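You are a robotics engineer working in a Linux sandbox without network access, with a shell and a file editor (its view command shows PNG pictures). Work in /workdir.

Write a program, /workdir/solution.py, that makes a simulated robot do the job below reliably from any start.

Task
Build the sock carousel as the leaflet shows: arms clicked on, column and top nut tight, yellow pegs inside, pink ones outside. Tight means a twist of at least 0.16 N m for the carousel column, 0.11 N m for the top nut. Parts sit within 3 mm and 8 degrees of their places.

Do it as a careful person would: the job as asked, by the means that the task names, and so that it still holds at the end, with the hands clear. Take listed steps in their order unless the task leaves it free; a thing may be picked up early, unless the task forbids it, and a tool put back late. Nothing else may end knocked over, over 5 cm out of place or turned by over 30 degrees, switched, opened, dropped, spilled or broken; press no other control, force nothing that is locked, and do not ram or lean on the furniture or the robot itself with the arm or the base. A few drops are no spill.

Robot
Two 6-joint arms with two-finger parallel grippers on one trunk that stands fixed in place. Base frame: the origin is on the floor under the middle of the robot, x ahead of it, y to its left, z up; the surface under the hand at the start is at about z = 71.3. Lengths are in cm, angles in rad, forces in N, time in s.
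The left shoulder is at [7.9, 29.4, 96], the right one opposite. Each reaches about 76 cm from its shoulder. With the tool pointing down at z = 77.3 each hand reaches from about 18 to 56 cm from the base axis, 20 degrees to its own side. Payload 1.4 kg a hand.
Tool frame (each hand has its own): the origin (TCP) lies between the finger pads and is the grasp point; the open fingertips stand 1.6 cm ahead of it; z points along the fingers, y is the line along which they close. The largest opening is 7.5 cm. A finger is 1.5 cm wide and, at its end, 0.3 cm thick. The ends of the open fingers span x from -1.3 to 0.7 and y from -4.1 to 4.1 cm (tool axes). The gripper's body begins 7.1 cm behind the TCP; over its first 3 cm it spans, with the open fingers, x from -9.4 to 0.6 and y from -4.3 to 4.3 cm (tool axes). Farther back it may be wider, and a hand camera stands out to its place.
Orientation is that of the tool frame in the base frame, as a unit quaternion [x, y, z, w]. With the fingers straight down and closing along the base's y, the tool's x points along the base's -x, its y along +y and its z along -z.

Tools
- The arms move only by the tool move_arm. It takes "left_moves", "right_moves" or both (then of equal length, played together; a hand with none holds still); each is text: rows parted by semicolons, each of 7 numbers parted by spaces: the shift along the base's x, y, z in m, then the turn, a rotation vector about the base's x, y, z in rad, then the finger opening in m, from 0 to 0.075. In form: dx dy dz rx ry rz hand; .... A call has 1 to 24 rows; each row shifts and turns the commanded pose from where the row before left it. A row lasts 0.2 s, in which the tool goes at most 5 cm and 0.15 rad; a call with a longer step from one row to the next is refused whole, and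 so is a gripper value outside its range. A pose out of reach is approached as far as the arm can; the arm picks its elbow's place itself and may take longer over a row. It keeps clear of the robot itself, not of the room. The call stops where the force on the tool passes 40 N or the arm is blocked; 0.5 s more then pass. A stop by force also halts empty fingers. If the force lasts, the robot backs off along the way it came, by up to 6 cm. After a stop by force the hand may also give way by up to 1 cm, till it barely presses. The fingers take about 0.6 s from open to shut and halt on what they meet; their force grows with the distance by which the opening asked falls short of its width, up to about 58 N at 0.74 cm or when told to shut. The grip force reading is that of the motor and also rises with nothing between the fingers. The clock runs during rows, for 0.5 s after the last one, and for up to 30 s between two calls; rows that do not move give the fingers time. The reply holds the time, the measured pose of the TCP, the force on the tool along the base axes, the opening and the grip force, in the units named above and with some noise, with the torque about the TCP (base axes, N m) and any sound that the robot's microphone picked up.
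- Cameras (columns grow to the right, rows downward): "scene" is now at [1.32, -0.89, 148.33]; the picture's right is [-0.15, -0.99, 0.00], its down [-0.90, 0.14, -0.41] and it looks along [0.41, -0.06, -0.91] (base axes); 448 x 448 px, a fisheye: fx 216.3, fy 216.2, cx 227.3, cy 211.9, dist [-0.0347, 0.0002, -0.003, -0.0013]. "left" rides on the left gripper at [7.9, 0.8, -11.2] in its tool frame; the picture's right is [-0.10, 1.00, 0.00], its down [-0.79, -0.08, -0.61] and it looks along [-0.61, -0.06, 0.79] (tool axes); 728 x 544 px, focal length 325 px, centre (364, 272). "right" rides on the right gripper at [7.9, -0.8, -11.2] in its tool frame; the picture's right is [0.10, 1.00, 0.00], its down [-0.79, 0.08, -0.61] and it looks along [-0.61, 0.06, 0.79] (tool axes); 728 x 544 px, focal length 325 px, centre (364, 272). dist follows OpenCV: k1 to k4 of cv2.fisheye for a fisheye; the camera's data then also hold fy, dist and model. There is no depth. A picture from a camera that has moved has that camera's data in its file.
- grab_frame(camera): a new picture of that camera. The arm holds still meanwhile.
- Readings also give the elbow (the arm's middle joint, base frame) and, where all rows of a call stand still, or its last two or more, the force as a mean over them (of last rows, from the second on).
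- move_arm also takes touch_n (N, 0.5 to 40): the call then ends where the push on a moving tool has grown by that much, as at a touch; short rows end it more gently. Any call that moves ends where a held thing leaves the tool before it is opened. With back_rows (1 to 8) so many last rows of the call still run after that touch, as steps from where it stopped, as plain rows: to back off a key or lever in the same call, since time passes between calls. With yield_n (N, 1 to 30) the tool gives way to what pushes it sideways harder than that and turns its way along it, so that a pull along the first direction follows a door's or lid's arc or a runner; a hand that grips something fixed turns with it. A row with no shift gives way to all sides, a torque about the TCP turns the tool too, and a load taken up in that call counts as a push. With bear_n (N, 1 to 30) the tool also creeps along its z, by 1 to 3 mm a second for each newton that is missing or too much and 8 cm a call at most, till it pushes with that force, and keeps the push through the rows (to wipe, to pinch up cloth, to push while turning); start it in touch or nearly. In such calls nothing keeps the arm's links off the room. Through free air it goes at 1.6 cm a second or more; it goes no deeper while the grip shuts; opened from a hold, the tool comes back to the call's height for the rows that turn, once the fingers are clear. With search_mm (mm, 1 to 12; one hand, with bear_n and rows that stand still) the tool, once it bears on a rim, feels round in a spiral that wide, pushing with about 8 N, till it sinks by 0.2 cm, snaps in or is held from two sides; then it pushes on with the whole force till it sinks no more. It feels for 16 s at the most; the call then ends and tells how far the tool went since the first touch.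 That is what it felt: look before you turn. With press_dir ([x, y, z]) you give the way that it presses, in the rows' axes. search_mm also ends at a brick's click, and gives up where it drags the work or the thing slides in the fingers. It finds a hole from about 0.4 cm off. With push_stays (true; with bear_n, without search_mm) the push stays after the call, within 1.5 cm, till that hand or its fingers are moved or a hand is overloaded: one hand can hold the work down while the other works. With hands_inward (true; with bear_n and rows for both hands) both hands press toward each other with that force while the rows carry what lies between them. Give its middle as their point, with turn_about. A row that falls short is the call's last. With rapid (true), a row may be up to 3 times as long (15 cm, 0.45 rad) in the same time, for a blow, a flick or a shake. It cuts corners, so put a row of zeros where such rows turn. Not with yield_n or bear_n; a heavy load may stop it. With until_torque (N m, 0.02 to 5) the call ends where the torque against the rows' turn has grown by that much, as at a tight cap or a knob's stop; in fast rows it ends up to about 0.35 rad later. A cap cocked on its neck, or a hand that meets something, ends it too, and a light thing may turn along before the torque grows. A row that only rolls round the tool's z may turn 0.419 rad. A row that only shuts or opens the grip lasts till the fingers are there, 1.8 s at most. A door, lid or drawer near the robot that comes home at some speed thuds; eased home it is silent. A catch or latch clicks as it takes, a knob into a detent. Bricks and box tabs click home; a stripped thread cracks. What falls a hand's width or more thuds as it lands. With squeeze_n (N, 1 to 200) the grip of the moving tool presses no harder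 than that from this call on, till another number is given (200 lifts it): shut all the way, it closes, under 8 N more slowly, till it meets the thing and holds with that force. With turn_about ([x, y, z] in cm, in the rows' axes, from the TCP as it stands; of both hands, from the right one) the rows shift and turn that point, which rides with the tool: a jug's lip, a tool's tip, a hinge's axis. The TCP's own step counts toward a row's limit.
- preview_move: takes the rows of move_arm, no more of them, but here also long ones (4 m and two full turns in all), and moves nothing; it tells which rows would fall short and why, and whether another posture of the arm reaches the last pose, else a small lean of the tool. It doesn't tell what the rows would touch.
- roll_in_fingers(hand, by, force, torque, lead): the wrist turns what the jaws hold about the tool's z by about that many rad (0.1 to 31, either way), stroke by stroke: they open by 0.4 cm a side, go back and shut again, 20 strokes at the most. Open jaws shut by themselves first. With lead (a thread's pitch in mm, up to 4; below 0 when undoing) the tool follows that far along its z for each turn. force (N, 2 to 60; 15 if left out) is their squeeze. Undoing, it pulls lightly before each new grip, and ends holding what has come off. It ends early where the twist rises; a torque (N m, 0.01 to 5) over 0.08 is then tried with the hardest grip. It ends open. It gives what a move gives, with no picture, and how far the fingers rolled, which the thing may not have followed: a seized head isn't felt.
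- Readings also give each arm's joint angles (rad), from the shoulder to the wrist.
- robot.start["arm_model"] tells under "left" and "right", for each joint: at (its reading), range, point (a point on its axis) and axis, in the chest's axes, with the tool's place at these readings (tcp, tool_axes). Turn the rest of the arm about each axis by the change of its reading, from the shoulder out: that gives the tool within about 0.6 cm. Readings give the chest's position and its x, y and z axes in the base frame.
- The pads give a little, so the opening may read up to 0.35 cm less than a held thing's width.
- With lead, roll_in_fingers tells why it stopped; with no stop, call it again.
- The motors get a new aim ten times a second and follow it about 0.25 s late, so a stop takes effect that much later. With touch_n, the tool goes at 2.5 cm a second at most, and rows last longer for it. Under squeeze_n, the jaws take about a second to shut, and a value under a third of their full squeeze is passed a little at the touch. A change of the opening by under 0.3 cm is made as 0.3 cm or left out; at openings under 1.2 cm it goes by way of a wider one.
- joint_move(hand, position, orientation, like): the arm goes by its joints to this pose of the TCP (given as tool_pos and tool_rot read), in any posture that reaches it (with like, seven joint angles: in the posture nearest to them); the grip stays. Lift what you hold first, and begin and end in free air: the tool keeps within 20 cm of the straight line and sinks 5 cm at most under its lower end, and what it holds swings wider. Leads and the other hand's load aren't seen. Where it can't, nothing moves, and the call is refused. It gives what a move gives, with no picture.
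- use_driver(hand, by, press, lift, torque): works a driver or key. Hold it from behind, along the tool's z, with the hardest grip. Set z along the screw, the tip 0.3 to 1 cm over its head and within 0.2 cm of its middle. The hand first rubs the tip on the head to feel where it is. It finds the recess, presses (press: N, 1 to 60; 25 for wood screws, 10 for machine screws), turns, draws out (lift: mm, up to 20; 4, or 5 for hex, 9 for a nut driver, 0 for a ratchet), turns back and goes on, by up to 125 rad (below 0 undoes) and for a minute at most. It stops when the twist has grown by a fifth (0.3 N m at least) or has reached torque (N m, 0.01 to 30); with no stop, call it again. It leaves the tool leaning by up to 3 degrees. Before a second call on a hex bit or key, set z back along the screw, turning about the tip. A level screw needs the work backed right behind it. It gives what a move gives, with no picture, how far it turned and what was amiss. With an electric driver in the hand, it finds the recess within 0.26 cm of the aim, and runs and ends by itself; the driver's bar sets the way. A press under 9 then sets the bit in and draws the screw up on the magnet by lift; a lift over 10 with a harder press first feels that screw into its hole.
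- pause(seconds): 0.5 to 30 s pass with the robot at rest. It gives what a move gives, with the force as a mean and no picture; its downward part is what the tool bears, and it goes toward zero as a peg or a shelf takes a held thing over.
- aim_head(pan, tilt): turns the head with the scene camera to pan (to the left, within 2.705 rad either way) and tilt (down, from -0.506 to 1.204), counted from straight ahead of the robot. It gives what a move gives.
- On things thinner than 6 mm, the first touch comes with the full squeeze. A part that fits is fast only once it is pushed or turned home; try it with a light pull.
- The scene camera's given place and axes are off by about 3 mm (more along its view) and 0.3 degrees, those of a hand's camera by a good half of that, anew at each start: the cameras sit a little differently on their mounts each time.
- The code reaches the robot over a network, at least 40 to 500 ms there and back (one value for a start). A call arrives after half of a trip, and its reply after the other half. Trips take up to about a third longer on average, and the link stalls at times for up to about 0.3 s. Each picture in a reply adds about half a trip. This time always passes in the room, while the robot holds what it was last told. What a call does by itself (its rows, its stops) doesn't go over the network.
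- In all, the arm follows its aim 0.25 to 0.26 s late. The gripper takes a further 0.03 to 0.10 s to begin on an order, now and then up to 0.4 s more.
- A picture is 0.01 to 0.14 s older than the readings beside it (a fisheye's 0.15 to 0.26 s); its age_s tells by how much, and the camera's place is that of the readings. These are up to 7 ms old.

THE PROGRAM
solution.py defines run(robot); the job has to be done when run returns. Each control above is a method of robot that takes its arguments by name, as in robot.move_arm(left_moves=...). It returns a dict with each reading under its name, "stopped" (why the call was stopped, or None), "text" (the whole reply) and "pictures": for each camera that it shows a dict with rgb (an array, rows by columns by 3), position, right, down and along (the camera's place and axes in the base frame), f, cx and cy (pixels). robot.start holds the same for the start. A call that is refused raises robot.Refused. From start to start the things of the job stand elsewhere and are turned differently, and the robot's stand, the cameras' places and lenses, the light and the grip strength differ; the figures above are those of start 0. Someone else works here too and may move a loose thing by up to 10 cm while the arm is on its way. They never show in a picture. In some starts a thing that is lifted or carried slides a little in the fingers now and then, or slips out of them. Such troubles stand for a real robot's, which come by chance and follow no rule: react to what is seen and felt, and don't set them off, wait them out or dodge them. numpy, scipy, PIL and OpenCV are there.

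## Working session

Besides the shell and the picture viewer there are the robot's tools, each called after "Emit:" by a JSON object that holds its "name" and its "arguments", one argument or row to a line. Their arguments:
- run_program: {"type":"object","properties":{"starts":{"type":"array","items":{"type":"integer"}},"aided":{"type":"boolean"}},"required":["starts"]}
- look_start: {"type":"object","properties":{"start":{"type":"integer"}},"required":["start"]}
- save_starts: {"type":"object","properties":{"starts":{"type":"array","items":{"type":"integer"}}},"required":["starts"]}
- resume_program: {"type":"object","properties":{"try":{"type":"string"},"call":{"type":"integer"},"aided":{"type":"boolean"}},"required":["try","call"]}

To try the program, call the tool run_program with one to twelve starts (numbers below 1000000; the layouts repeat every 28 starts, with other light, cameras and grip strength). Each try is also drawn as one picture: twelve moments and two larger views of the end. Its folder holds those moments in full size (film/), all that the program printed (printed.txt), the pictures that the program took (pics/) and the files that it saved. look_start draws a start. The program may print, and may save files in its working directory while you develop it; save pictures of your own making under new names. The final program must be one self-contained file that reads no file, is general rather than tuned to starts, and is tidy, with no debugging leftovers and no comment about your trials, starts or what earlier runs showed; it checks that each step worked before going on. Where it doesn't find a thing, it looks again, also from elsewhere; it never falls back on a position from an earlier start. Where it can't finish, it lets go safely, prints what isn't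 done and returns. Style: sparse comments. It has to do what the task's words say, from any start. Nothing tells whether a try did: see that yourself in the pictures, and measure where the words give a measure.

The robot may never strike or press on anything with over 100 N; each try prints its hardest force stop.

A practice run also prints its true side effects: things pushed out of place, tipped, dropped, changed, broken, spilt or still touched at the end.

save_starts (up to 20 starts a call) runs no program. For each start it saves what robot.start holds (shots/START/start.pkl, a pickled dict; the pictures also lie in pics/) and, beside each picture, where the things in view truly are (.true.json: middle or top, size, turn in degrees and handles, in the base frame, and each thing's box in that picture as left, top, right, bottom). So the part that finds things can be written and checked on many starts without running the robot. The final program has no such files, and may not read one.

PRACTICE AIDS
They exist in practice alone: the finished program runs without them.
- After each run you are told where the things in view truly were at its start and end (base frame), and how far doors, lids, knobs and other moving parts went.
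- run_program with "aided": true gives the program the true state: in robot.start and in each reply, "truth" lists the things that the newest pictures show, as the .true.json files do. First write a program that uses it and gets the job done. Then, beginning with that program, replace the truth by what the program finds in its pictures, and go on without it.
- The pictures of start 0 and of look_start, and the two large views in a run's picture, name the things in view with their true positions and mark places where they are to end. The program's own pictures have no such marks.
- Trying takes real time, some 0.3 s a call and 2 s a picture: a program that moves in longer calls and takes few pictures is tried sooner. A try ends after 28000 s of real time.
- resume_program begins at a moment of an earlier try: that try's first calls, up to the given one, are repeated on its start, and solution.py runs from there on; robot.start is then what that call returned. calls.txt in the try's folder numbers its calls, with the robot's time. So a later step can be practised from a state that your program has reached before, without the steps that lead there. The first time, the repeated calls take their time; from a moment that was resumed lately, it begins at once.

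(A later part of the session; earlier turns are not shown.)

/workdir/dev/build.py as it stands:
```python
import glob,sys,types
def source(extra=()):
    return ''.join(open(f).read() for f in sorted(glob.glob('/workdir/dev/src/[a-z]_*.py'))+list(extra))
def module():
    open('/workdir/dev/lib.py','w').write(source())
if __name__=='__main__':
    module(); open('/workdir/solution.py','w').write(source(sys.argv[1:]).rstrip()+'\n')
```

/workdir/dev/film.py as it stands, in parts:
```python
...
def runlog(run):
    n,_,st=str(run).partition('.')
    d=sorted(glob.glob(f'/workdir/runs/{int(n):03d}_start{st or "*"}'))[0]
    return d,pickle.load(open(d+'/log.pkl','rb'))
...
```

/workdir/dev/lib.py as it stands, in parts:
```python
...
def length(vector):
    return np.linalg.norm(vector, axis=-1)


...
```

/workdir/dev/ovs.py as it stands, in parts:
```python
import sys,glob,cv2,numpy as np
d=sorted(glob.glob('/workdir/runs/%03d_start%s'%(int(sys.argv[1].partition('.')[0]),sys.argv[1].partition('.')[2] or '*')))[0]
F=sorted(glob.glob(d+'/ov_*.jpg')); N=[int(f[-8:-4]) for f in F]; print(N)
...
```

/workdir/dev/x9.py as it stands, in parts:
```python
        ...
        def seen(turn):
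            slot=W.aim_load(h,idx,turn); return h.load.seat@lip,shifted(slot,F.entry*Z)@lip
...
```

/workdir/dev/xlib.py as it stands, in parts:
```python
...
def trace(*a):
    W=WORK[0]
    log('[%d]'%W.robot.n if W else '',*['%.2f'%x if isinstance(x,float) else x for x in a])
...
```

```bash
cd /workdir && grep -v "held 0\|miss \[\|  arm \| met " runs/051_start0/trace.txt | cut -c1-220 | head -90
```

```text
== state 43 t=99 cpu=26 []
[43] move column 5.79 left [1.57] [1.23] [2.64] None [55.84 14.05 75.61]
[48] confirm column 0.84 154.33 0.99 [-0.14  0.23 -0.25 -0.    0.    0.  ] [ 0.   -0.   -0.01]
[52] confirm column 0.81 166.85 0.99 [ 0.28 -0.4   0.49 -0.   -0.   -0.01] [-0.21  0.25  0.49]
== state 67 t=142 cpu=31 []
[67] move column 4.56 left [1.31] [0.86] [2.64] 0 [20.54 18.41 75.61]
[69] confirm column 0.76 161.44 0.99 [ 0.01 -0.01  0.1   0.01 -0.    0.  ] [0.05 0.04 0.21]
[71] confirm column 0.80 185.28 0.97 [ 0.16 -0.24 -0.01 -0.    0.   -0.  ] [-0.   -0.   -0.01]
[80] TROUBLE the column is not held properly
[83] move column 5.49 left [1.22] [1.45] [2.64] None [20.31 18.41 75.59]
[85] confirm column 0.84 165.51 0.99 [ 0.09 -0.17 -0.06 -0.   -0.    0.  ] [-0.   -0.   -0.01]
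[88] confirm column 0.88 175.70 0.96 [-0.06  0.18 -0.02 -0.   -0.   -0.  ] [-0.01 -0.   -0.02]
== state 104 t=192 cpu=38 []
[104] move column 0.53 left [0.] [0.] [2.64] 0 [43.11  9.   79.95]
[106] confirm column 0.83 145.01 0.98 [ 0.05 -0.17  0.04 -0.   -0.    0.05] [ 0. -0. -0.]
[109] confirm column 0.82 162.97 0.93 [ 0.15 -0.16  0.08 -0.   -0.   -0.06] [-0.03  0.02  0.08]
[111] TROUBLE the column is not held properly
[114] move yellow peg 6.43 left [0.44] [0.1] [1.98] None [38.88 13.75 74.62]
[116] confirm yellow peg 0.88 51.50 0.98 [-0.06  0.42  0.26 -0.   -0.01 -0.  ] [-0.02  0.03  0.03]
[118] confirm yellow peg 0.94 58.27 0.96 [-0.12 -0.24 -0.03 -0.   -0.   -0.01] [ 0.03 -0.04 -0.03]
== state 131 t=234 cpu=44 []
[131] move column 0.53 left [0.] [0.] [2.64] 0 [43.1   8.83 79.95]
[133] confirm column 0.82 145.77 0.96 [ 0.02 -0.15 -0.07 -0.   -0.    0.04] [-0.    0.    0.01]
[135] confirm column 0.84 164.14 0.92 [ 0.12 -0.02  0.15 -0.   -0.   -0.04] [-0.06  0.04  0.15]
[137] TROUBLE the column is not held properly
[140] move column 0.76 left [0.7] [0.24] [2.64] 0 [43.09  8.78 79.95]
[142] confirm column 0.81 165.18 0.90 [-0.03 -0.06 -0.03 -0.   -0.   -0.01] [ 0. -0. -0.]
[145] confirm column 0.79 180.01 0.68 [-0.23  0.28 -0.19  0.    0.    0.19] [ 0.47 -0.23 -0.19]
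[158] dip 0.43 [ 0.5 -0.9  1.5] [([32.7, 24.8, 83.2], -153.0, 3, 77.1)]
[159] sunk 0.44 [0. 0. 0.]
[160] seated [ 0.11 -0.19 -0.    0.    0.   -0.  ] [ 3.1 -0.8  3.2] [([32.6, 24.6, 82.6], -153.0, 1, 76.6)]
== state 164 t=277 cpu=48 [('column', 0)]
[172] stroke True 1.64 [-0.18 -0.26  0.07] [ 1.9 -0.5 -1. ] 3.00 [-0.26 -0.17 -0.23]  [([32.7, 24.5, 82.5], 2.0, 0, 76.5)]
[177] stroke True 1.64 [-0.13 -0.09  0.05] [1.5 1.4 1. ] 3.03 [-0.3  -0.24 -0.1 ]  [([32.7, 24.5, 82.4], 157.0, 0, 76.5)]
[182] stroke True 1.65 [-0.09 -0.17  0.1 ] [ 2.1 -0.1  0.3] 3.00 [-0.33 -0.3  -0.14]  [([32.7, 24.5, 82.3], -50.0, 0, 76.4)]
[187] stroke True 1.65 [-0.13 -0.31  0.08] [ 0.8 -0.3 -2.1] 3.00 [-0.25 -0.12 -0.3 ]  [([32.7, 24.5, 82.2], 104.0, 0, 76.3)]
[192] stroke True 1.64 [-0.17 -0.32  0.09] [ 1.6  1.2 -0.9] 3.00 [-0.27 -0.18 -0.33]  [([32.7, 24.5, 82.2], -102.0, 0, 76.2)]
[197] stroke False -1.01 [-0.19 -0.21 -0.26] [3.  1.2 1.3] 3.03 [-0.03  0.14 -0.08] stopped in row 4 (left hand): the torque grew by the amount asked; the [([32.7, 24.5, 82.2], -139.0, 0, 76.2)]
[209] tighten 0.00 -1.62 [-0.09 -0.05 -0.05] [-1.4  0.9  4.3] [([32.7, 24.5, 82.2], -138.0, 0, 76.2), ([63.5, 6.6, 75.0], 138.0, 0, 74.0), ([32.7, 24.5, 75.8], -36.0, 0, 74.0)] 
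[210] tighten 0.01 -1.62 [ 0.03 -0.44  0.25] [-3.8  0.8  8.7] [([32.7, 24.5, 82.2], -138.0, 0, 76.2), ([63.5, 6.6, 75.0], 138.0, 0, 74.0), ([32.7, 24.5, 75.8], -36.0, 0, 74.0)] 
[211] tighten 0.03 -1.60 [ 0.04 -0.15  0.27] [-3.4  1.7  9.1] [([32.7, 24.5, 82.2], -139.0, 0, 76.2), ([63.5, 6.6, 75.0], 138.0, 0, 74.0), ([32.7, 24.5, 75.8], -36.0, 0, 74.0)] 
[212] tighten 0.04 -1.59 [-0.01 -0.1   0.28] [-4.   1.2  9.5] [([32.7, 24.5, 82.2], -140.0, 0, 76.2), ([63.5, 6.6, 75.0], 138.0, 0, 74.0), ([32.7, 24.5, 75.8], -36.0, 0, 74.0)] 
[213] tighten 0.06 -1.57 [ 0.01 -0.35  0.25] [-4.3  1.6  9.4] [([32.7, 24.5, 82.2], -140.0, 0, 76.2), ([63.5, 6.6, 75.0], 138.0, 0, 74.0), ([32.7, 24.5, 75.8], -36.0, 0, 74.0)] 
[214] tighten 0.07 -1.56 [ 0.   -0.11  0.31] [-3.8  0.8 10.6] [([32.7, 24.5, 82.2], -141.0, 0, 76.2), ([63.5, 6.6, 75.0], 138.0, 0, 74.0), ([32.7, 24.5, 75.8], -36.0, 0, 74.0)] 
[215] tighten 0.09 -1.54 [ 0.05 -0.37  0.28] [-5.5  0.9 10.4] [([32.7, 24.5, 82.2], -142.0, 0, 76.2), ([63.5, 6.6, 75.0], 138.0, 0, 74.0), ([32.7, 24.5, 75.8], -36.0, 0, 74.0)] 
[216] tighten 0.10 -1.53 [ 0.06 -0.03  0.25] [-3.6 -0.3  9.9] [([32.7, 24.5, 82.2], -142.0, 0, 76.2), ([63.5, 6.6, 75.0], 138.0, 0, 74.0), ([32.7, 24.5, 75.8], -36.0, 0, 74.0)] 
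[217] tighten 0.12 -1.51 [ 0.08 -0.15  0.35] [-3.8  0.6 10.2] [([32.7, 24.5, 82.2], -144.0, 0, 76.2), ([63.5, 6.6, 75.0], 138.0, 0, 74.0), ([32.7, 24.5, 75.8], -36.0, 0, 74.0)] 
[218] tighten 0.14 -1.50 [ 0.05 -0.02  0.31] [-3.5  1.  10.1] [([32.7, 24.5, 82.2], -144.0, 0, 76.2), ([63.5, 6.6, 75.0], 138.0, 0, 74.0), ([32.7, 24.5, 75.8], -36.0, 0, 74.0)] 
[219] tighten 0.15 -1.48 [ 0.09 -0.2   0.3 ] [-4.   0.9  9.9] [([32.7, 24.5, 82.2], -145.0, 0, 76.2), ([63.5, 6.6, 75.0], 138.0, 0, 74.0), ([32.7, 24.5, 75.8], -36.0, 0, 74.0)] 
[220] tighten 0.16 -1.48 [ 0.03 -0.06  0.32] [-2.1  0.  10.7] [([32.7, 24.5, 82.2], -146.0, 0, 76.2), ([63.5, 6.6, 75.0], 138.0, 0, 74.0), ([32.7, 24.5, 75.8], -36.0, 0, 74.0)] 
[221] tighten 0.18 -1.46 [0.07 0.01 0.34] [-3.4  0.5  9.6] [([32.7, 24.5, 82.2], -146.0, 0, 76.2), ([63.5, 6.6, 75.0], 138.0, 0, 74.0), ([32.7, 24.5, 75.8], -36.0, 0, 74.0)] 
[222] tighten 0.20 -1.45 [0.08 0.32 0.35] [-1.7 -0.4  8.2] [([32.7, 24.5, 82.2], -147.0, 0, 76.2), ([63.5, 6.6, 75.0], 138.0, 0, 74.0), ([32.7, 24.5, 75.8], -36.0, 0, 74.0)] 
[223] tighten 0.21 -1.44 [ 0.06 -0.1   0.35] [-2.5  1.8  9.3] [([32.7, 24.5, 82.2], -148.0, 0, 76.2), ([63.5, 6.6, 75.0], 138.0, 0, 74.0), ([32.7, 24.5, 75.8], -36.0, 0, 74.0)] 
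[224] tighten 0.22 -1.42 [0.12 0.06 0.38] [-2.7  0.4  9. ] [([32.7, 24.5, 82.2], -148.0, 0, 76.2), ([63.5, 6.6, 75.0], 138.0, 0, 74.0), ([32.7, 24.5, 75.8], -36.0, 0, 74.0)] 
[225] tighten 0.24 -1.42 [0.06 0.21 0.38] [-2.1  1.6  9.2] [([32.7, 24.5, 82.2], -149.0, 0, 76.2), ([63.5, 6.6, 75.0], 138.0, 0, 74.0), ([32.7, 24.5, 75.8], -36.0, 0, 74.0)] 
[226] tighten 0.26 -1.40 [0.17 0.19 0.34] [-2.6  0.2  8.7] [([32.7, 24.5, 82.1], -150.0, 0, 76.2), ([63.5, 6.6, 75.0], 138.0, 0, 74.0), ([32.7, 24.5, 75.8], -36.0, 0, 74.0)] 
[227] tighten 0.27 -1.37 [ 0.11 -0.08  0.35] [-3.3  0.6  8. ] [([32.7, 24.5, 82.1], -151.0, 0, 76.2), ([63.5, 6.6, 75.0], 138.0, 0, 74.0), ([32.7, 24.5, 75.8], -36.0, 0, 74.0)] 
[228] tighten 0.28 -1.36 [ 0.04 -0.02  0.34] [-3.1 -0.5  8. ] [([32.7, 24.5, 82.1], -152.0, 0, 76.2), ([63.5, 6.6, 75.0], 138.0, 0, 74.0), ([32.7, 24.5, 75.8], -36.0, 0, 74.0)] 
[229] tighten 0.30 -1.35 [ 0.04 -0.06  0.32] [-3.3  0.7  7.7] [([32.7, 24.5, 82.1], -152.0, 0, 76.2), ([63.5, 6.6, 75.0], 138.0, 0, 74.0), ([32.7, 24.5, 75.8], -36.0, 0, 74.0)] 
[230] tighten 0.32 -1.34 [0.02 0.14 0.36] [-2.6  0.9  7.2] [([32.7, 24.5, 82.1], -153.0, 0, 76.2), ([63.5, 6.6, 75.0], 138.0, 0, 74.0), ([32.7, 24.5, 75.8], -36.0, 0, 74.0)] 
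[231] tighten 0.33 -1.34 [ 0.   -0.16  0.55] [-4.   0.2  9.6] [([32.7, 24.5, 82.1], -153.0, 0, 76.2), ([63.5, 6.6, 75.0], 138.0, 0, 74.0), ([32.7, 24.5, 75.8], -36.0, 0, 74.0)] 
== state 234 t=397 cpu=49 [('column', 0)]
[234] move hub 65.76 left [0.91] [0.41] [0.] None [74.58  6.73 75.05]
[236] TROUBLE the left arm was stopped: stopped in row 5 (left hand): the held thing left the tool; the commanded pose is now the measured one
[236] move hub 65.72 left [0.91] [0.41] [0.] None [74.58  6.73 75.05]
[239] confirm hub 0.90 85.76 0.97 [-0.08 -0.09  0.02 -0.    0.   -0.13] [ 0.02 -0.02 -0.03]
[243] drag from [ 0.01 -0.06  0.15 -0.   -0.   -0.01] [-9.4  3.1  5.7] [([74.9, 6.6, 75.1], 25.0, 0, 74.0)]
[244] drag to [-2.5   0.99  0.12 -0.01 -0.02 -0.  ] [ 7.  -2.6  1.5] [-1.69  0.62  0.  ]
[246] dragged [([72.1, 7.9, 75.1], 24.0, 0, 74.0)]
== state 246 t=421 cpu=53 [('column', 0)]
[246] move nut 3.16 left [0.7] [0.24] [2.85] None [63.36  6.63 75.01]
[248] confirm nut 0.59 106.00 0.98 [-0.03  0.06 -0.08 -0.   -0.   -0.03] [ 0.13 -0.04 -0.08]
[252] confirm nut 0.70 107.00 0.69 [-0.09  0.01  0.04 -0.    0.   -0.01] [-0.08  0.02  0.04]
== state 268 t=456 cpu=57 [('column', 0)]
[268] move hub 5.54 left [0.91] [0.41] [0.] None [72.07  7.94 75.05]
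[270] confirm hub 0.70 85.91 0.78 [-0.05 -0.09 -0.11  0.    0.   -0.08] [-0.08  0.09  0.08]
[274] drag from [ 1.08  0.89  1.79  0.05 -0.05 -0.02] [-3.1  6.8 11.1] [([72.1, 7.9, 75.1], 24.0, 0, 74.0)]
[275] drag to [-6.44 -2.62  3.05  0.06 -0.1  -0.04] [12.7  0.2  6. ] [-8.46 -3.08  0.  ]
[277] dragged [([72.1, 7.9, 75.1], 24.0, 0, 74.0)]
== state 277 t=476 cpu=59 [('column', 0)]
[277] move hub 5.72 left [0.91] [0.41] [0.] None [71.98  8.06 75.05]
[279] confirm hub 0.61 85.07 0.69 [-0.2  -0.4  -0.11  0.   -0.   -0.02] [ 0.12 -0.14 -0.11]
[283] drag from [ 0.09  0.08 -0.28  0.   -0.01 -0.  ] [-3.8  0.2  6.9] [([72.9, 7.5, 75.1], 25.0, 0, 74.0)]
[284] drag to [-4.46 -3.76 -0.09  0.   -0.02  0.01] [ 6.8 -2.5  0. ] [-4.6  -3.86  0.  ]
[286] dragged [([68.1, 3.7, 75.1], 27.0, 0, 74.0)]
== state 286 t=491 cpu=61 [('column', 0)]
[286] move hub 3.03 left [0.8] [0.32] [5.8] 0 [68.08  3.79 75.04]
[288] confirm hub 0.80 84.02 0.94 [-0.38 -0.42 -0.33  0.    0.   -0.02] [ 0.46 -0.54 -0.33]
[292] confirm hub 0.78 88.40 0.94 [-0.07 -0.11  0.1   0.   -0.    0.01] [-0.15  0.18  0.1 ]
[293] TROUBLE something is in the way of the hub
```

View /workdir/runs/051_start0/film.png

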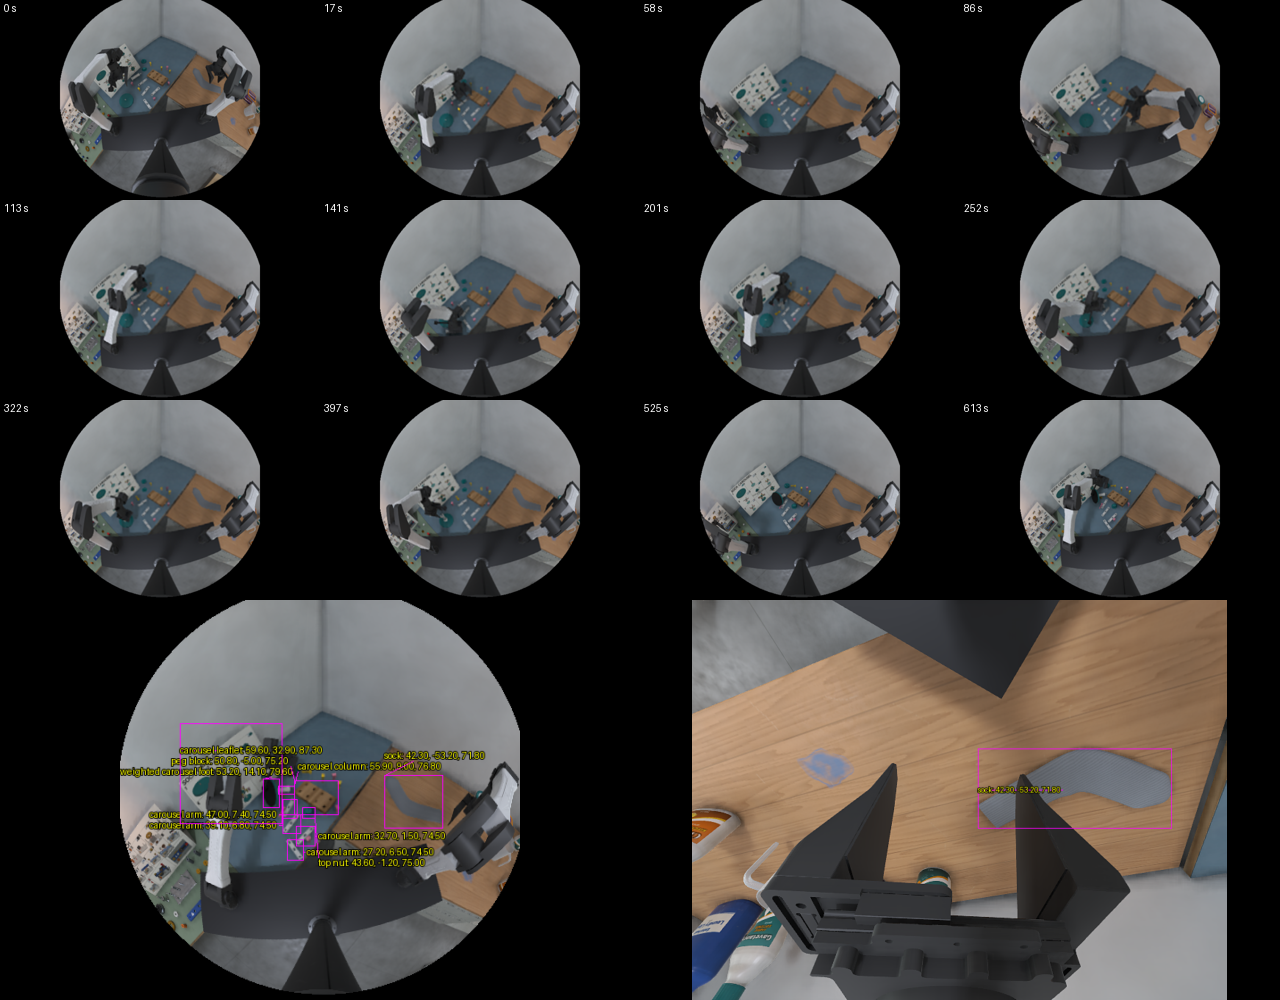

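```bash
cd /workdir && cat > dev/calls.py <<'E'
"""dev/py dev/calls.py RUN first last [word]"""
from replay import *
d,L=runlog(sys.argv[1]); word=sys.argv[4] if len(sys.argv)>4 else None
for e in L['log']:
    if int(sys.argv[2])<=e['n']<=int(sys.argv[3]):
        if 'r' not in e: print(e['n'],e['kind'],'REFUSED',e['refused']); continue
        r=e['r']
        if e['kind']=='grab_frame': print(e['n'],'look',e['kw']['camera']); continue
        h=e['kw'].get('hand') or ('left' if 'left_moves' in e['kw'] else 'right'); p=np.array(r[h+'_tool_pos'])
        rows=e['kw'].get(h+'_moves','').split(';')
        T=sorted([t for t in r.get('truth') or [] if word and word in t['name']],key=lambda t:length(np.array(t['centre'])-p))[:1]
        print(e['n'],e['kind'][:5],h[0],len(rows),'to %s'%rows[-1].split()[-1][:5] if rows[0] else '',p,'w',r[h+'_gripper_width'],'F',r[h+'_wrist_force'],r.get('heard') or '',(r['stopped'] or '')[:90],[(t['centre'],t['yaw'],t['tilt']) for t in T])
E
dev/py dev/calls.py 51.0 72 83 column;  dev/py dev/calls.py 51.0 108 113 column; dev/py dev/calls.py 51.0 290 296 foot; cat > dev/events.py <<'E'
"""dev/py dev/events.py RUN... : stops, sounds, and true things that moved while not near the tool"""
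from replay import *
for run in sys.argv[1:]:
    d,L=runlog(run); print('==',run); seen={}
    for e in L['log']:
        if 'r' not in e: print(e['n'],'REFUSED',e['refused']); continue
        r=e['r']
        if r.get('stopped') and 'torque grew' not in r['stopped']: print(e['n'],r['stopped'][:150])
        if r.get('heard') and 'snap' not in str(r['heard']): print(e['n'],'heard',r['heard'])
        if 'out of reach' in r.get('text',''): print(e['n'],[l for l in r['text'].split('\n') if 'out of reach' in l][0][:200])
        for t in r.get('truth') or []:
            if 'sock peg' in t['name'] and t['tilt']>60 and t['centre'][2]<75.2:
                key=(t['name'],round(t['centre'][0]/4),round(t['centre'][1]/4))
                if key not in seen: seen[key]=1; print(e['n'],'lying',t['name'],t['centre'])
E
dev/py dev/events.py 51.0 51.2 51.4 51.6 51.8 51.9
```

```text
72 move_ l 3 to 0.045 [20.21 19.18 78.66] w 4.59 F [-1.5, -2.3, 2.4]   [([20.5, 18.5, 75.6], -178.0, 91)]
73 joint l 1  [20.24 19.09 78.61] w 4.59 F [0.0, -0.8, -0.8]   [([20.5, 18.5, 75.6], -178.0, 91)]
74 move_ l 6 to 0.045 [20.22 19.13 78.6 ] w 4.59 F [0.0, -1.0, 0.8]   [([20.5, 18.5, 75.6], -178.0, 91)]
75 joint l 1  [20.21 19.11 78.6 ] w 4.59 F [-0.7, -0.5, -0.8]   [([20.5, 18.5, 75.6], -178.0, 91)]
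76 move_ l 6 to 0.045 [20.22 19.12 78.6 ] w 4.59 F [0.6, 0.1, -0.2]   [([20.5, 18.5, 75.6], -178.0, 91)]
77 joint l 1  [20.21 19.11 78.6 ] w 4.59 F [-0.5, -1.8, -0.6]   [([20.5, 18.5, 75.6], -178.0, 91)]
78 move_ l 6 to 0.045 [20.2  19.11 78.6 ] w 4.59 F [0.3, -1.5, -0.1]   [([20.5, 18.5, 75.6], -178.0, 91)]
79 joint l 1  [20.2 19.1 78.6] w 4.59 F [0.3, 0.2, -0.4]   [([20.5, 18.5, 75.6], -178.0, 91)]
80 move_ l 1 to 0.000 [20.22 19.16 78.71] w 0.0 F [-0.2, 0.3, 1.0]   [([20.2, 18.6, 75.6], -178.0, 91)]
81 move_ l 2 to 0.038 [20.2  19.15 78.72] w 3.81 F [-0.2, 1.3, 0.9]   [([20.2, 18.6, 75.6], -178.0, 91)]
82 move_ l 6 to 0.038 [20.49 18.86 82.65] w 3.81 F [0.2, 1.3, -0.9]   [([20.2, 18.6, 75.6], -178.0, 91)]
83 look left
108 move_ l 4 to 0.045 [42.79  9.   84.2 ] w 4.55 F [2.5, -0.6, -0.7]   [([43.1, 8.9, 79.9], -141.0, 0)]
109 look left
110 move_ l 3 to 0.045 [43.24  8.71 82.06] w 4.55 F [0.6, 0.8, 1.8]   [([43.1, 8.9, 79.9], -141.0, 0)]
111 move_ l 1 to 0.000 [43.27  8.71 81.94] w 3.03 F [4.1, -2.1, 4.6]   [([43.1, 8.9, 79.9], -141.0, 0)]
112 move_ l 2 to 0.042 [43.17  8.75 81.67] w 4.25 F [1.3, -0.5, 1.2]   [([43.1, 8.9, 79.9], -141.0, 0)]
113 move_ l 6 to 0.042 [43.22  8.78 85.47] w 4.25 F [0.9, 0.8, -2.7]   [([43.1, 8.9, 79.9], -141.0, 0)]
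290 move_ l 10 to 0.075 [68.98  6.22 80.75] w 7.51 F [10.8, 3.4, 9.3]   [([50.5, 12.5, 79.7], -160.0, 116)]
291 move_ l 10 to 0.075 [68.96  6.17 80.67] w 7.51 F [3.6, 5.6, 9.8]   [([50.5, 12.5, 79.7], -160.0, 116)]
292 look left
293 move_ l 8 to 0.075 [66.97  4.05 75.83] w 7.51 F [7.4, -2.1, 2.2]  stopped in row 7 (left hand): the force on the tool passed its limit at 98 N (the readings [([50.4, 12.5, 79.6], -160.0, 116)]
294 move_ l 6 to 0.075 [65.88  4.52 77.2 ] w 7.51 F [-0.6, 0.5, -5.0]   [([50.2, 12.3, 79.7], -157.0, 116)]
295 joint l 1  [65.8   4.4  77.29] w 7.51 F [3.7, -1.4, -0.5]   [([50.2, 12.3, 79.7], -157.0, 116)]
296 move_ l 7 to 0.075 [67.69  6.31 85.8 ] w 7.51 F [9.5, -4.1, 6.9]   [([50.9, 13.0, 79.7], -149.0, 116)]
== 51.0
72 left hand out of reach, approached as far as the arm can: row 1 (row 1: the arm would meet the robot's body; short by 0.6 cm and 0.017 rad)
74 left hand out of reach, approached as far as the arm can: row 1 (row 1: the arm would meet the robot's body; short by 0.8 cm and 0.017 rad)
76 left hand out of reach, approached as far as the arm can: row 1 (row 1: the arm would meet the robot's body; short by 2.0 cm and 0.035 rad)
78 left hand out of reach, approached as far as the arm can: row 1 (row 1: the arm would meet the robot's body; short by 2.1 cm and 0.052 rad)
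89 left hand out of reach, approached as far as the arm can: row 4 (row 4: the arm would meet the robot's body; short by 0.5 cm and 0.0 rad)
97 lying yellow sock peg [38.9, 13.9, 74.6]
131 lying yellow sock peg [54.4, 14.0, 74.6]
235 lying pink sock peg [50.1, 15.3, 74.8]
236 stopped in row 5 (left hand): the held thing left the tool; the commanded pose is now the measured one
236 lying yellow sock peg [55.3, 11.9, 74.6]
236 lying pink sock peg [52.2, 13.3, 74.8]
243 lying yellow sock peg [66.9, -2.7, 74.6]
293 stopped in row 7 (left hand): the force on the tool passed its limit at 98 N (the readings are from after the stop); the commanded pose is now the mea
305 lying pink sock peg [45.0, 10.7, 74.8]
== 51.2
== 51.4
184 left hand out of reach, approached as far as the arm can: row 1 (row 1: the arm can't take that pose from this posture; short by 0.0 cm and 0.052 rad)
== 51.6
124 left hand out of reach, approached as far as the arm can: row 1 (row 1: the arm can't take that pose from this posture; short by 0.0 cm and 0.052 rad)
550 lying yellow sock peg [59.6, -1.3, 74.8]
620 left hand out of reach, approached as far as the arm can: row 22 (row 22: joint 4 at its end (1 is at the shoulder); short by 1.8 cm and 0.087 rad)
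622 REFUSED row 1 steps farther than a row can; nothing moved
== 51.8
== 51.9
```

```bash
cd /workdir && cat > dev/tr <<'E'
#!/bin/bash
# dev/tr RUN.start [first [last [width]]] : short trace
d=$(ls -d /workdir/runs/$(printf %03d ${1%%.*})_start${1##*.})
grep -v "held [01]\|miss \[\|  arm \| met \|tighten\|stroke \|press \|confirm\|push \|square\|skew\|seated\|sunk\|== state" $d/trace.txt | awk -v a=${2:-0} -v b=${3:-99999} '{n=substr($1,2)+0; if(n>=a&&n<=b)print}' | cut -c1-${4:-150}
E
chmod +x dev/tr; dev/tr 51.6
```

```text
[45] move arm 3.02 right [0.52] [0.14] [1.8] None [37.33  9.13 74.5 ]
[61] move arm 3.10 left [0.17] [0.02] [1.8] None [31.86 32.4  74.5 ]
[80] move column 0.98 left [-0.7] [0.24] [2.64] 0 [44.92 16.27 75.62]
[85] TROUBLE the column is not where it was
[86] move column 1.44 left [-0.87] [0.38] [2.64] 0 [44.93 16.27 75.62]
[100] dip 0.15 [-0.3 -0.9  4.7] [([26.0, 21.3, 83.5], -103.0, 3, 77.4)]
[110] dip 0.06 [-1.2 -2.7  6.9] [([26.1, 21.6, 83.5], -104.0, 2, 77.5)]
[121] dip 0.88 [-0.1 -0.5  1.6] [([25.9, 21.5, 82.5], -105.0, 0, 76.6)]
[194] move hub 0.92 left [0.35] [0.06] [5.8] 0 [53.98  7.12 75.05]
[229] dip 0.73 [-1.8  0.6  0.1] [([25.8, 21.6, 88.2], 38.0, 4, 86.9)]
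[235] move arm 2.91 right [0.7] [0.24] [1.8] 0 [ 55.01 -22.86  74.51]
[258] dip -0.10 [-0.6 -2.3  3.3] [([30.9, 25.7, 87.4], 38.0, 1, 86.8)]
[271] dip 0.72 [-1.7 -6.4 -1.1] [([30.6, 25.2, 86.5], 38.0, 1, 85.9)]
[280] move arm 3.29 left [0.52] [1.04] [1.8] 1 [30.01  2.12 74.5 ]
[305] dip 0.71 [-2.9  0.   4.1] [([22.2, 26.2, 86.9], 129.0, 5, 86.2)]
[317] move arm 5.57 left [0.7] [1.14] [1.8] 2 [38.91  7.04 74.5 ]
[340] dip 0.39 [-2.5  1.   7. ] [([21.2, 17.9, 87.2], -141.0, 1, 86.7)]
[355] dip -0.01 [-3.6  0.  11.9] [([21.5, 18.3, 87.2], -145.0, 4, 86.5)]
[370] dip 0.15 [-4.3 -0.2 11.1] [([21.0, 18.2, 87.2], -145.0, 3, 86.6)]
[390] dip -0.00 [-3.8  0.4 10.8] [([21.2, 18.3, 87.2], -145.0, 4, 86.4)]
[402] dip 0.14 [-3.5 -0.5  9. ] [([21.1, 18.1, 87.1], -145.0, 3, 86.3)]
[415] dip 0.00 [-3.8 -0.3 11.6] [([21.3, 18.4, 87.2], -146.0, 4, 86.4)]
[430] dip 0.72 [-0.4  0.1  2.9] [([21.0, 18.1, 86.5], -144.0, 3, 85.9)]
[456] spin 2.09
[467] move arm 6.80 right [0.52] [0.14] [1.8] None [ 48.47 -19.01  74.49]
[488] move arm 3.85 left [0.17] [0.92] [1.8] 3 [41.95 18.21 74.5 ]
[507] dip 0.75 [-0.2  0.8  4.3] [([27.9, 27.1, 86.5], 69.0, 3, 85.8)]
[519] move nut 7.80 left [0.91] [0.41] [0.] None [67.56  3.6  75.01]
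[525] drag from [-0.09  0.02 -0.11  0.    0.    0.  ] [0.6 0.2 2.7] [([67.8, 3.6, 75.0], -68.0, 0, 74.0)]
[526] drag to [ 0.95 -2.47 -1.29  0.01  0.03 -0.  ] [-8.3  4.6  2.9] [ 0.6  -1.04  0.  ]
[528] dragged [([67.8, 3.7, 75.0], -68.0, 0, 74.0)]
[528] move yellow peg 6.17 left [-0.56] [0.16] [1.38] None [61.61  0.64 76.65]
[530] TROUBLE the yellow peg is not where it was
[530] move yellow peg 6.00 left [-0.47] [0.11] [1.38] None [61.61  0.64 76.65]
[532] TROUBLE the yellow peg is not where it was
[532] move yellow peg 6.00 left [-0.47] [0.11] [1.38] None [61.61  0.64 76.65]
[534] TROUBLE the yellow peg is not where it was
[534] move yellow peg 6.30 right [-0.56] [0.16] [1.98] None [61.61  0.64 76.65]
[540] TROUBLE the yellow peg is not where it was
[540] move nut 9.77 left [0.91] [0.41] [0.] None [67.83  3.64 75.02]
[548] drag from [-0.87  0.41 -1.51  0.02  0.04  0.  ] [-4.6  2.   1.5] [([67.8, 3.7, 75.0], -68.0, 0, 74.0)]
[549] drag to [-0.26 -2.3  -1.62  0.03  0.04  0.01] [-8.2  5.1  1.6] [ 0.52 -2.95  0.  ]
[551] dragged [([69.0, 1.8, 75.0], -61.0, 0, 74.0)]
[551] move nut 1.97 left [0.91] [0.41] [2.85] 0 [68.46  0.99 75.03]
[591] dip -0.41 [-6.  -7.6 15.5] [([25.4, 22.6, 89.6], -11.0, 19, 87.5)]
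[608] TROUBLE the carousel is not where it was
[622] TROUBLE row 1 steps farther than a row can; nothing moved
[623] move nut 6.70 right [0.91] [0.41] [0.] None [68.18  2.87 75.03]
[627] TROUBLE the nut is not where it was
[634] search nut 0 1
[636] search nut 1 1
[636] move nut 1.21 right [0.7] [0.24] [2.85] 0 [44.38 19.85 75.  ]
[641] TROUBLE the nut is not where it was
[648] search nut 1 1
[648] move nut 1.33 left [0.35] [0.06] [2.85] 0 [50.46  9.52 75.  ]
[650] TROUBLE the nut is not where it was
[657] search nut 0 1
[662] search nut 1 1
[662] move nut 2.32 right [0.91] [0.41] [2.85] 0 [51.19 16.47 75.  ]
[668] TROUBLE the nut is not where it was
[675] search nut 1 1
[675] move nut 2.00 left [0.8] [0.32] [2.85] 0 [51.14 16.47 75.  ]
[677] TROUBLE the nut is not where it was
[682] search nut 1 1
[682] move nut 1.89 left [0.8] [0.32] [2.85] 0 [51.11 16.48 75.  ]
[684] TROUBLE the nut is not where it was
```

View /workdir/runs/051_start6/film.png

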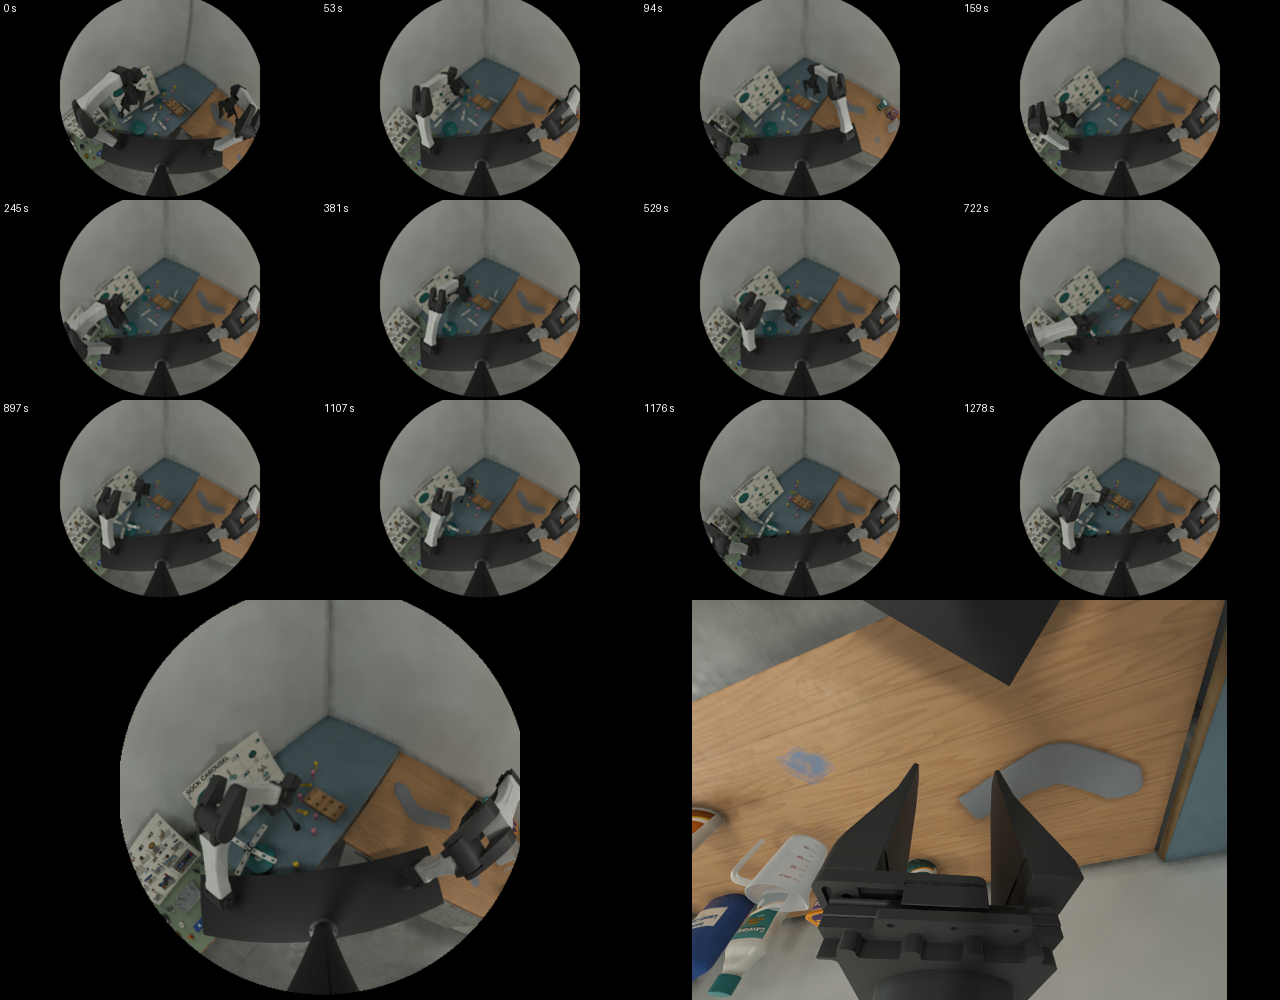

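```bash
cd /workdir && cat > dev/sum.py <<'E'
"""python3 dev/sum.py RUN.start ... : one line a move"""
import sys,re,glob
for run in sys.argv[1:]:
  a,_,b=run.partition('.')
  for d in sorted(glob.glob('/workdir/runs/%03d_start%s'%(int(a),b or '*')),key=lambda d:int(d.split('start')[1])):
    out=[]
    for l in open(d+'/trace.txt'):
        m=re.match(r'\[(\d+)\] (\w+) (.*)',l)
        if not m: continue
        n,w,rest=int(m[1]),m[2],m[3]
        if w=='move':
            k=re.match(r'(\D+) ([\d.]+) (\w)\w+ \[(.*?)\] \[(.*?)\] \[(.*?)\] (\w+)',rest)
            out.append([n,'%s%s%s%.0f%s'%(k[1][0].upper() if k[7]!='None' else ('>' if float(k[6])==0 else '~')+k[1][0],'',k[3],float(k[4])*57.3,'w' if k[6].strip()=='1.98' else '')])
        elif w=='dip' and out: out[-1][1]+='.'
        elif w=='TROUBLE':
            t=' !'+rest.replace('the ','').replace('is not where it was','moved')[:34]
            if out: out[-1][1]+= '!' if t in out[-1][1] else t
        elif w=='spin': out.append([n,'spin'])
    print(d[-11:].split('/')[-1],' | '.join('%d %s'%tuple(o) for o in out),'| end',n)
E
python3 dev/sum.py 51
```

```text
051_start0 43 ~cl90 | 67 Cl75 !column is not held properly | 83 ~cl70 | 104 Cl0 !column is not held properly | 114 ~yl25w | 131 Cl0 !column is not held properly | 140 Cl40. | 234 >hl52 !left arm was stopped: stopped in r | 236 >hl52 | 246 ~nl40 | 268 >hl52 | 277 >hl52 | 286 Hl46 !something is in way of hub | 294 Hl46 !hub moved | 297 ~hl46 !hub moved | 313 Hl46 !hub moved | 320 Hl52 !hub moved | 323 Hl46 !hub moved | 332 Hl52 !hub moved | 339 Hl46 !hub moved | end 341
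051_start2 45 ~al10 | 64 Cl68. | 159 Hr40. | 188 Al20. | 228 Al10. | 259 Ar20. | 303 spin | 313 Al30....... | 445 Nl52. | 567 Yl20. | 595 Yl20. | 635 Yr20. | 671 Yr40.... | 777 Pr20. | 804 Pl40. | 842 spin | 850 Pr20. | 879 Pr50.... !column has not stayed in its place !column is not to be seen!!!!!!! | end 1387
051_start4 42 ~cl-75 | 62 Cl-50. | 151 Hl20. | 188 Al0.. | 239 Al-15 !arm moved | 245 Al-15 !arm moved | 247 spin | 258 Al-15. | 288 Al10.. | 337 >ar46 | 348 Ar40............. !arm does not go in | 544 Ar40............. !arm does not go in | 718 Ar40............. !arm does not go in | 910 spin | 920 spin | 927 spin | 934 Ar40....... | 1071 Nl30. | 1181 Yl20. | 1215 Yl10. | 1238 Yr20 !yellow peg moved | 1242 Yr40. | 1275 Yr40. | 1322 Pr20 !pink peg moved | 1324 Pl10. | 1361 Pr20.. | 1423 spin | 1433 Pr20. | 1472 spin | 1482 Pr40. !column has not stayed in its place !column is not to be seen!!!!!! | end 1842
051_start6 45 ~ar30 | 61 ~al10 | 80 Cl-40 !column moved | 86 Cl-50... | 194 Hl20. | 235 Ar40.. | 280 Al30. | 317 Al40....... | 456 spin | 467 ~ar30 | 488 Al10. | 519 >nl52 | 528 ~yl-32 !yellow peg moved | 530 ~yl-27 !yellow peg moved | 532 ~yl-27 !yellow peg moved | 534 ~yr-32w !yellow peg moved | 540 >nl52 | 551 Nl52. !carousel moved !row 1 steps farther than a row can | 623 >nr52 !nut moved | 636 Nr40 !nut moved | 648 Nl20 !nut moved | 662 Nr52 !nut moved | 675 Nl46 !nut moved | 682 Nl46 !nut moved | end 684
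051_start8 44 ~cr-70 | 61 Cr-50. | 158 Hr30. | 180 Ar20. | 215 Ar10. | 249 Ar0. | 278 Ar20. | 316 Nr20. | 424 Yr10. | 454 Yr20. | 480 Yr10. | 507 Yr10.. | 541 Pr10. | 570 Pr20..... | 659 Pr20. | 683 Pr10w !pink peg moved | 686 Pr10w !pink peg moved | 689 Pr10w !pink peg moved | 697 Pr30w.. !column has not stayed in its place !column is not to be seen!!!!!!! | end 1023
051_start9 43 ~pr10 | 58 ~yr10 | 74 Cr-50. | 164 Hr20. | 189 Ar20..... | 254 Al0. | 284 Al20.... | 367 spin | 376 Ar30. | 399 Nr20. | 510 Yr20. | 541 Yr10. | 574 Yr30. | 607 Yr30. | 645 Pr10. | 676 Pr20... | 742 Pl30... | 807 spin | 814 Pr10. | end 870
```

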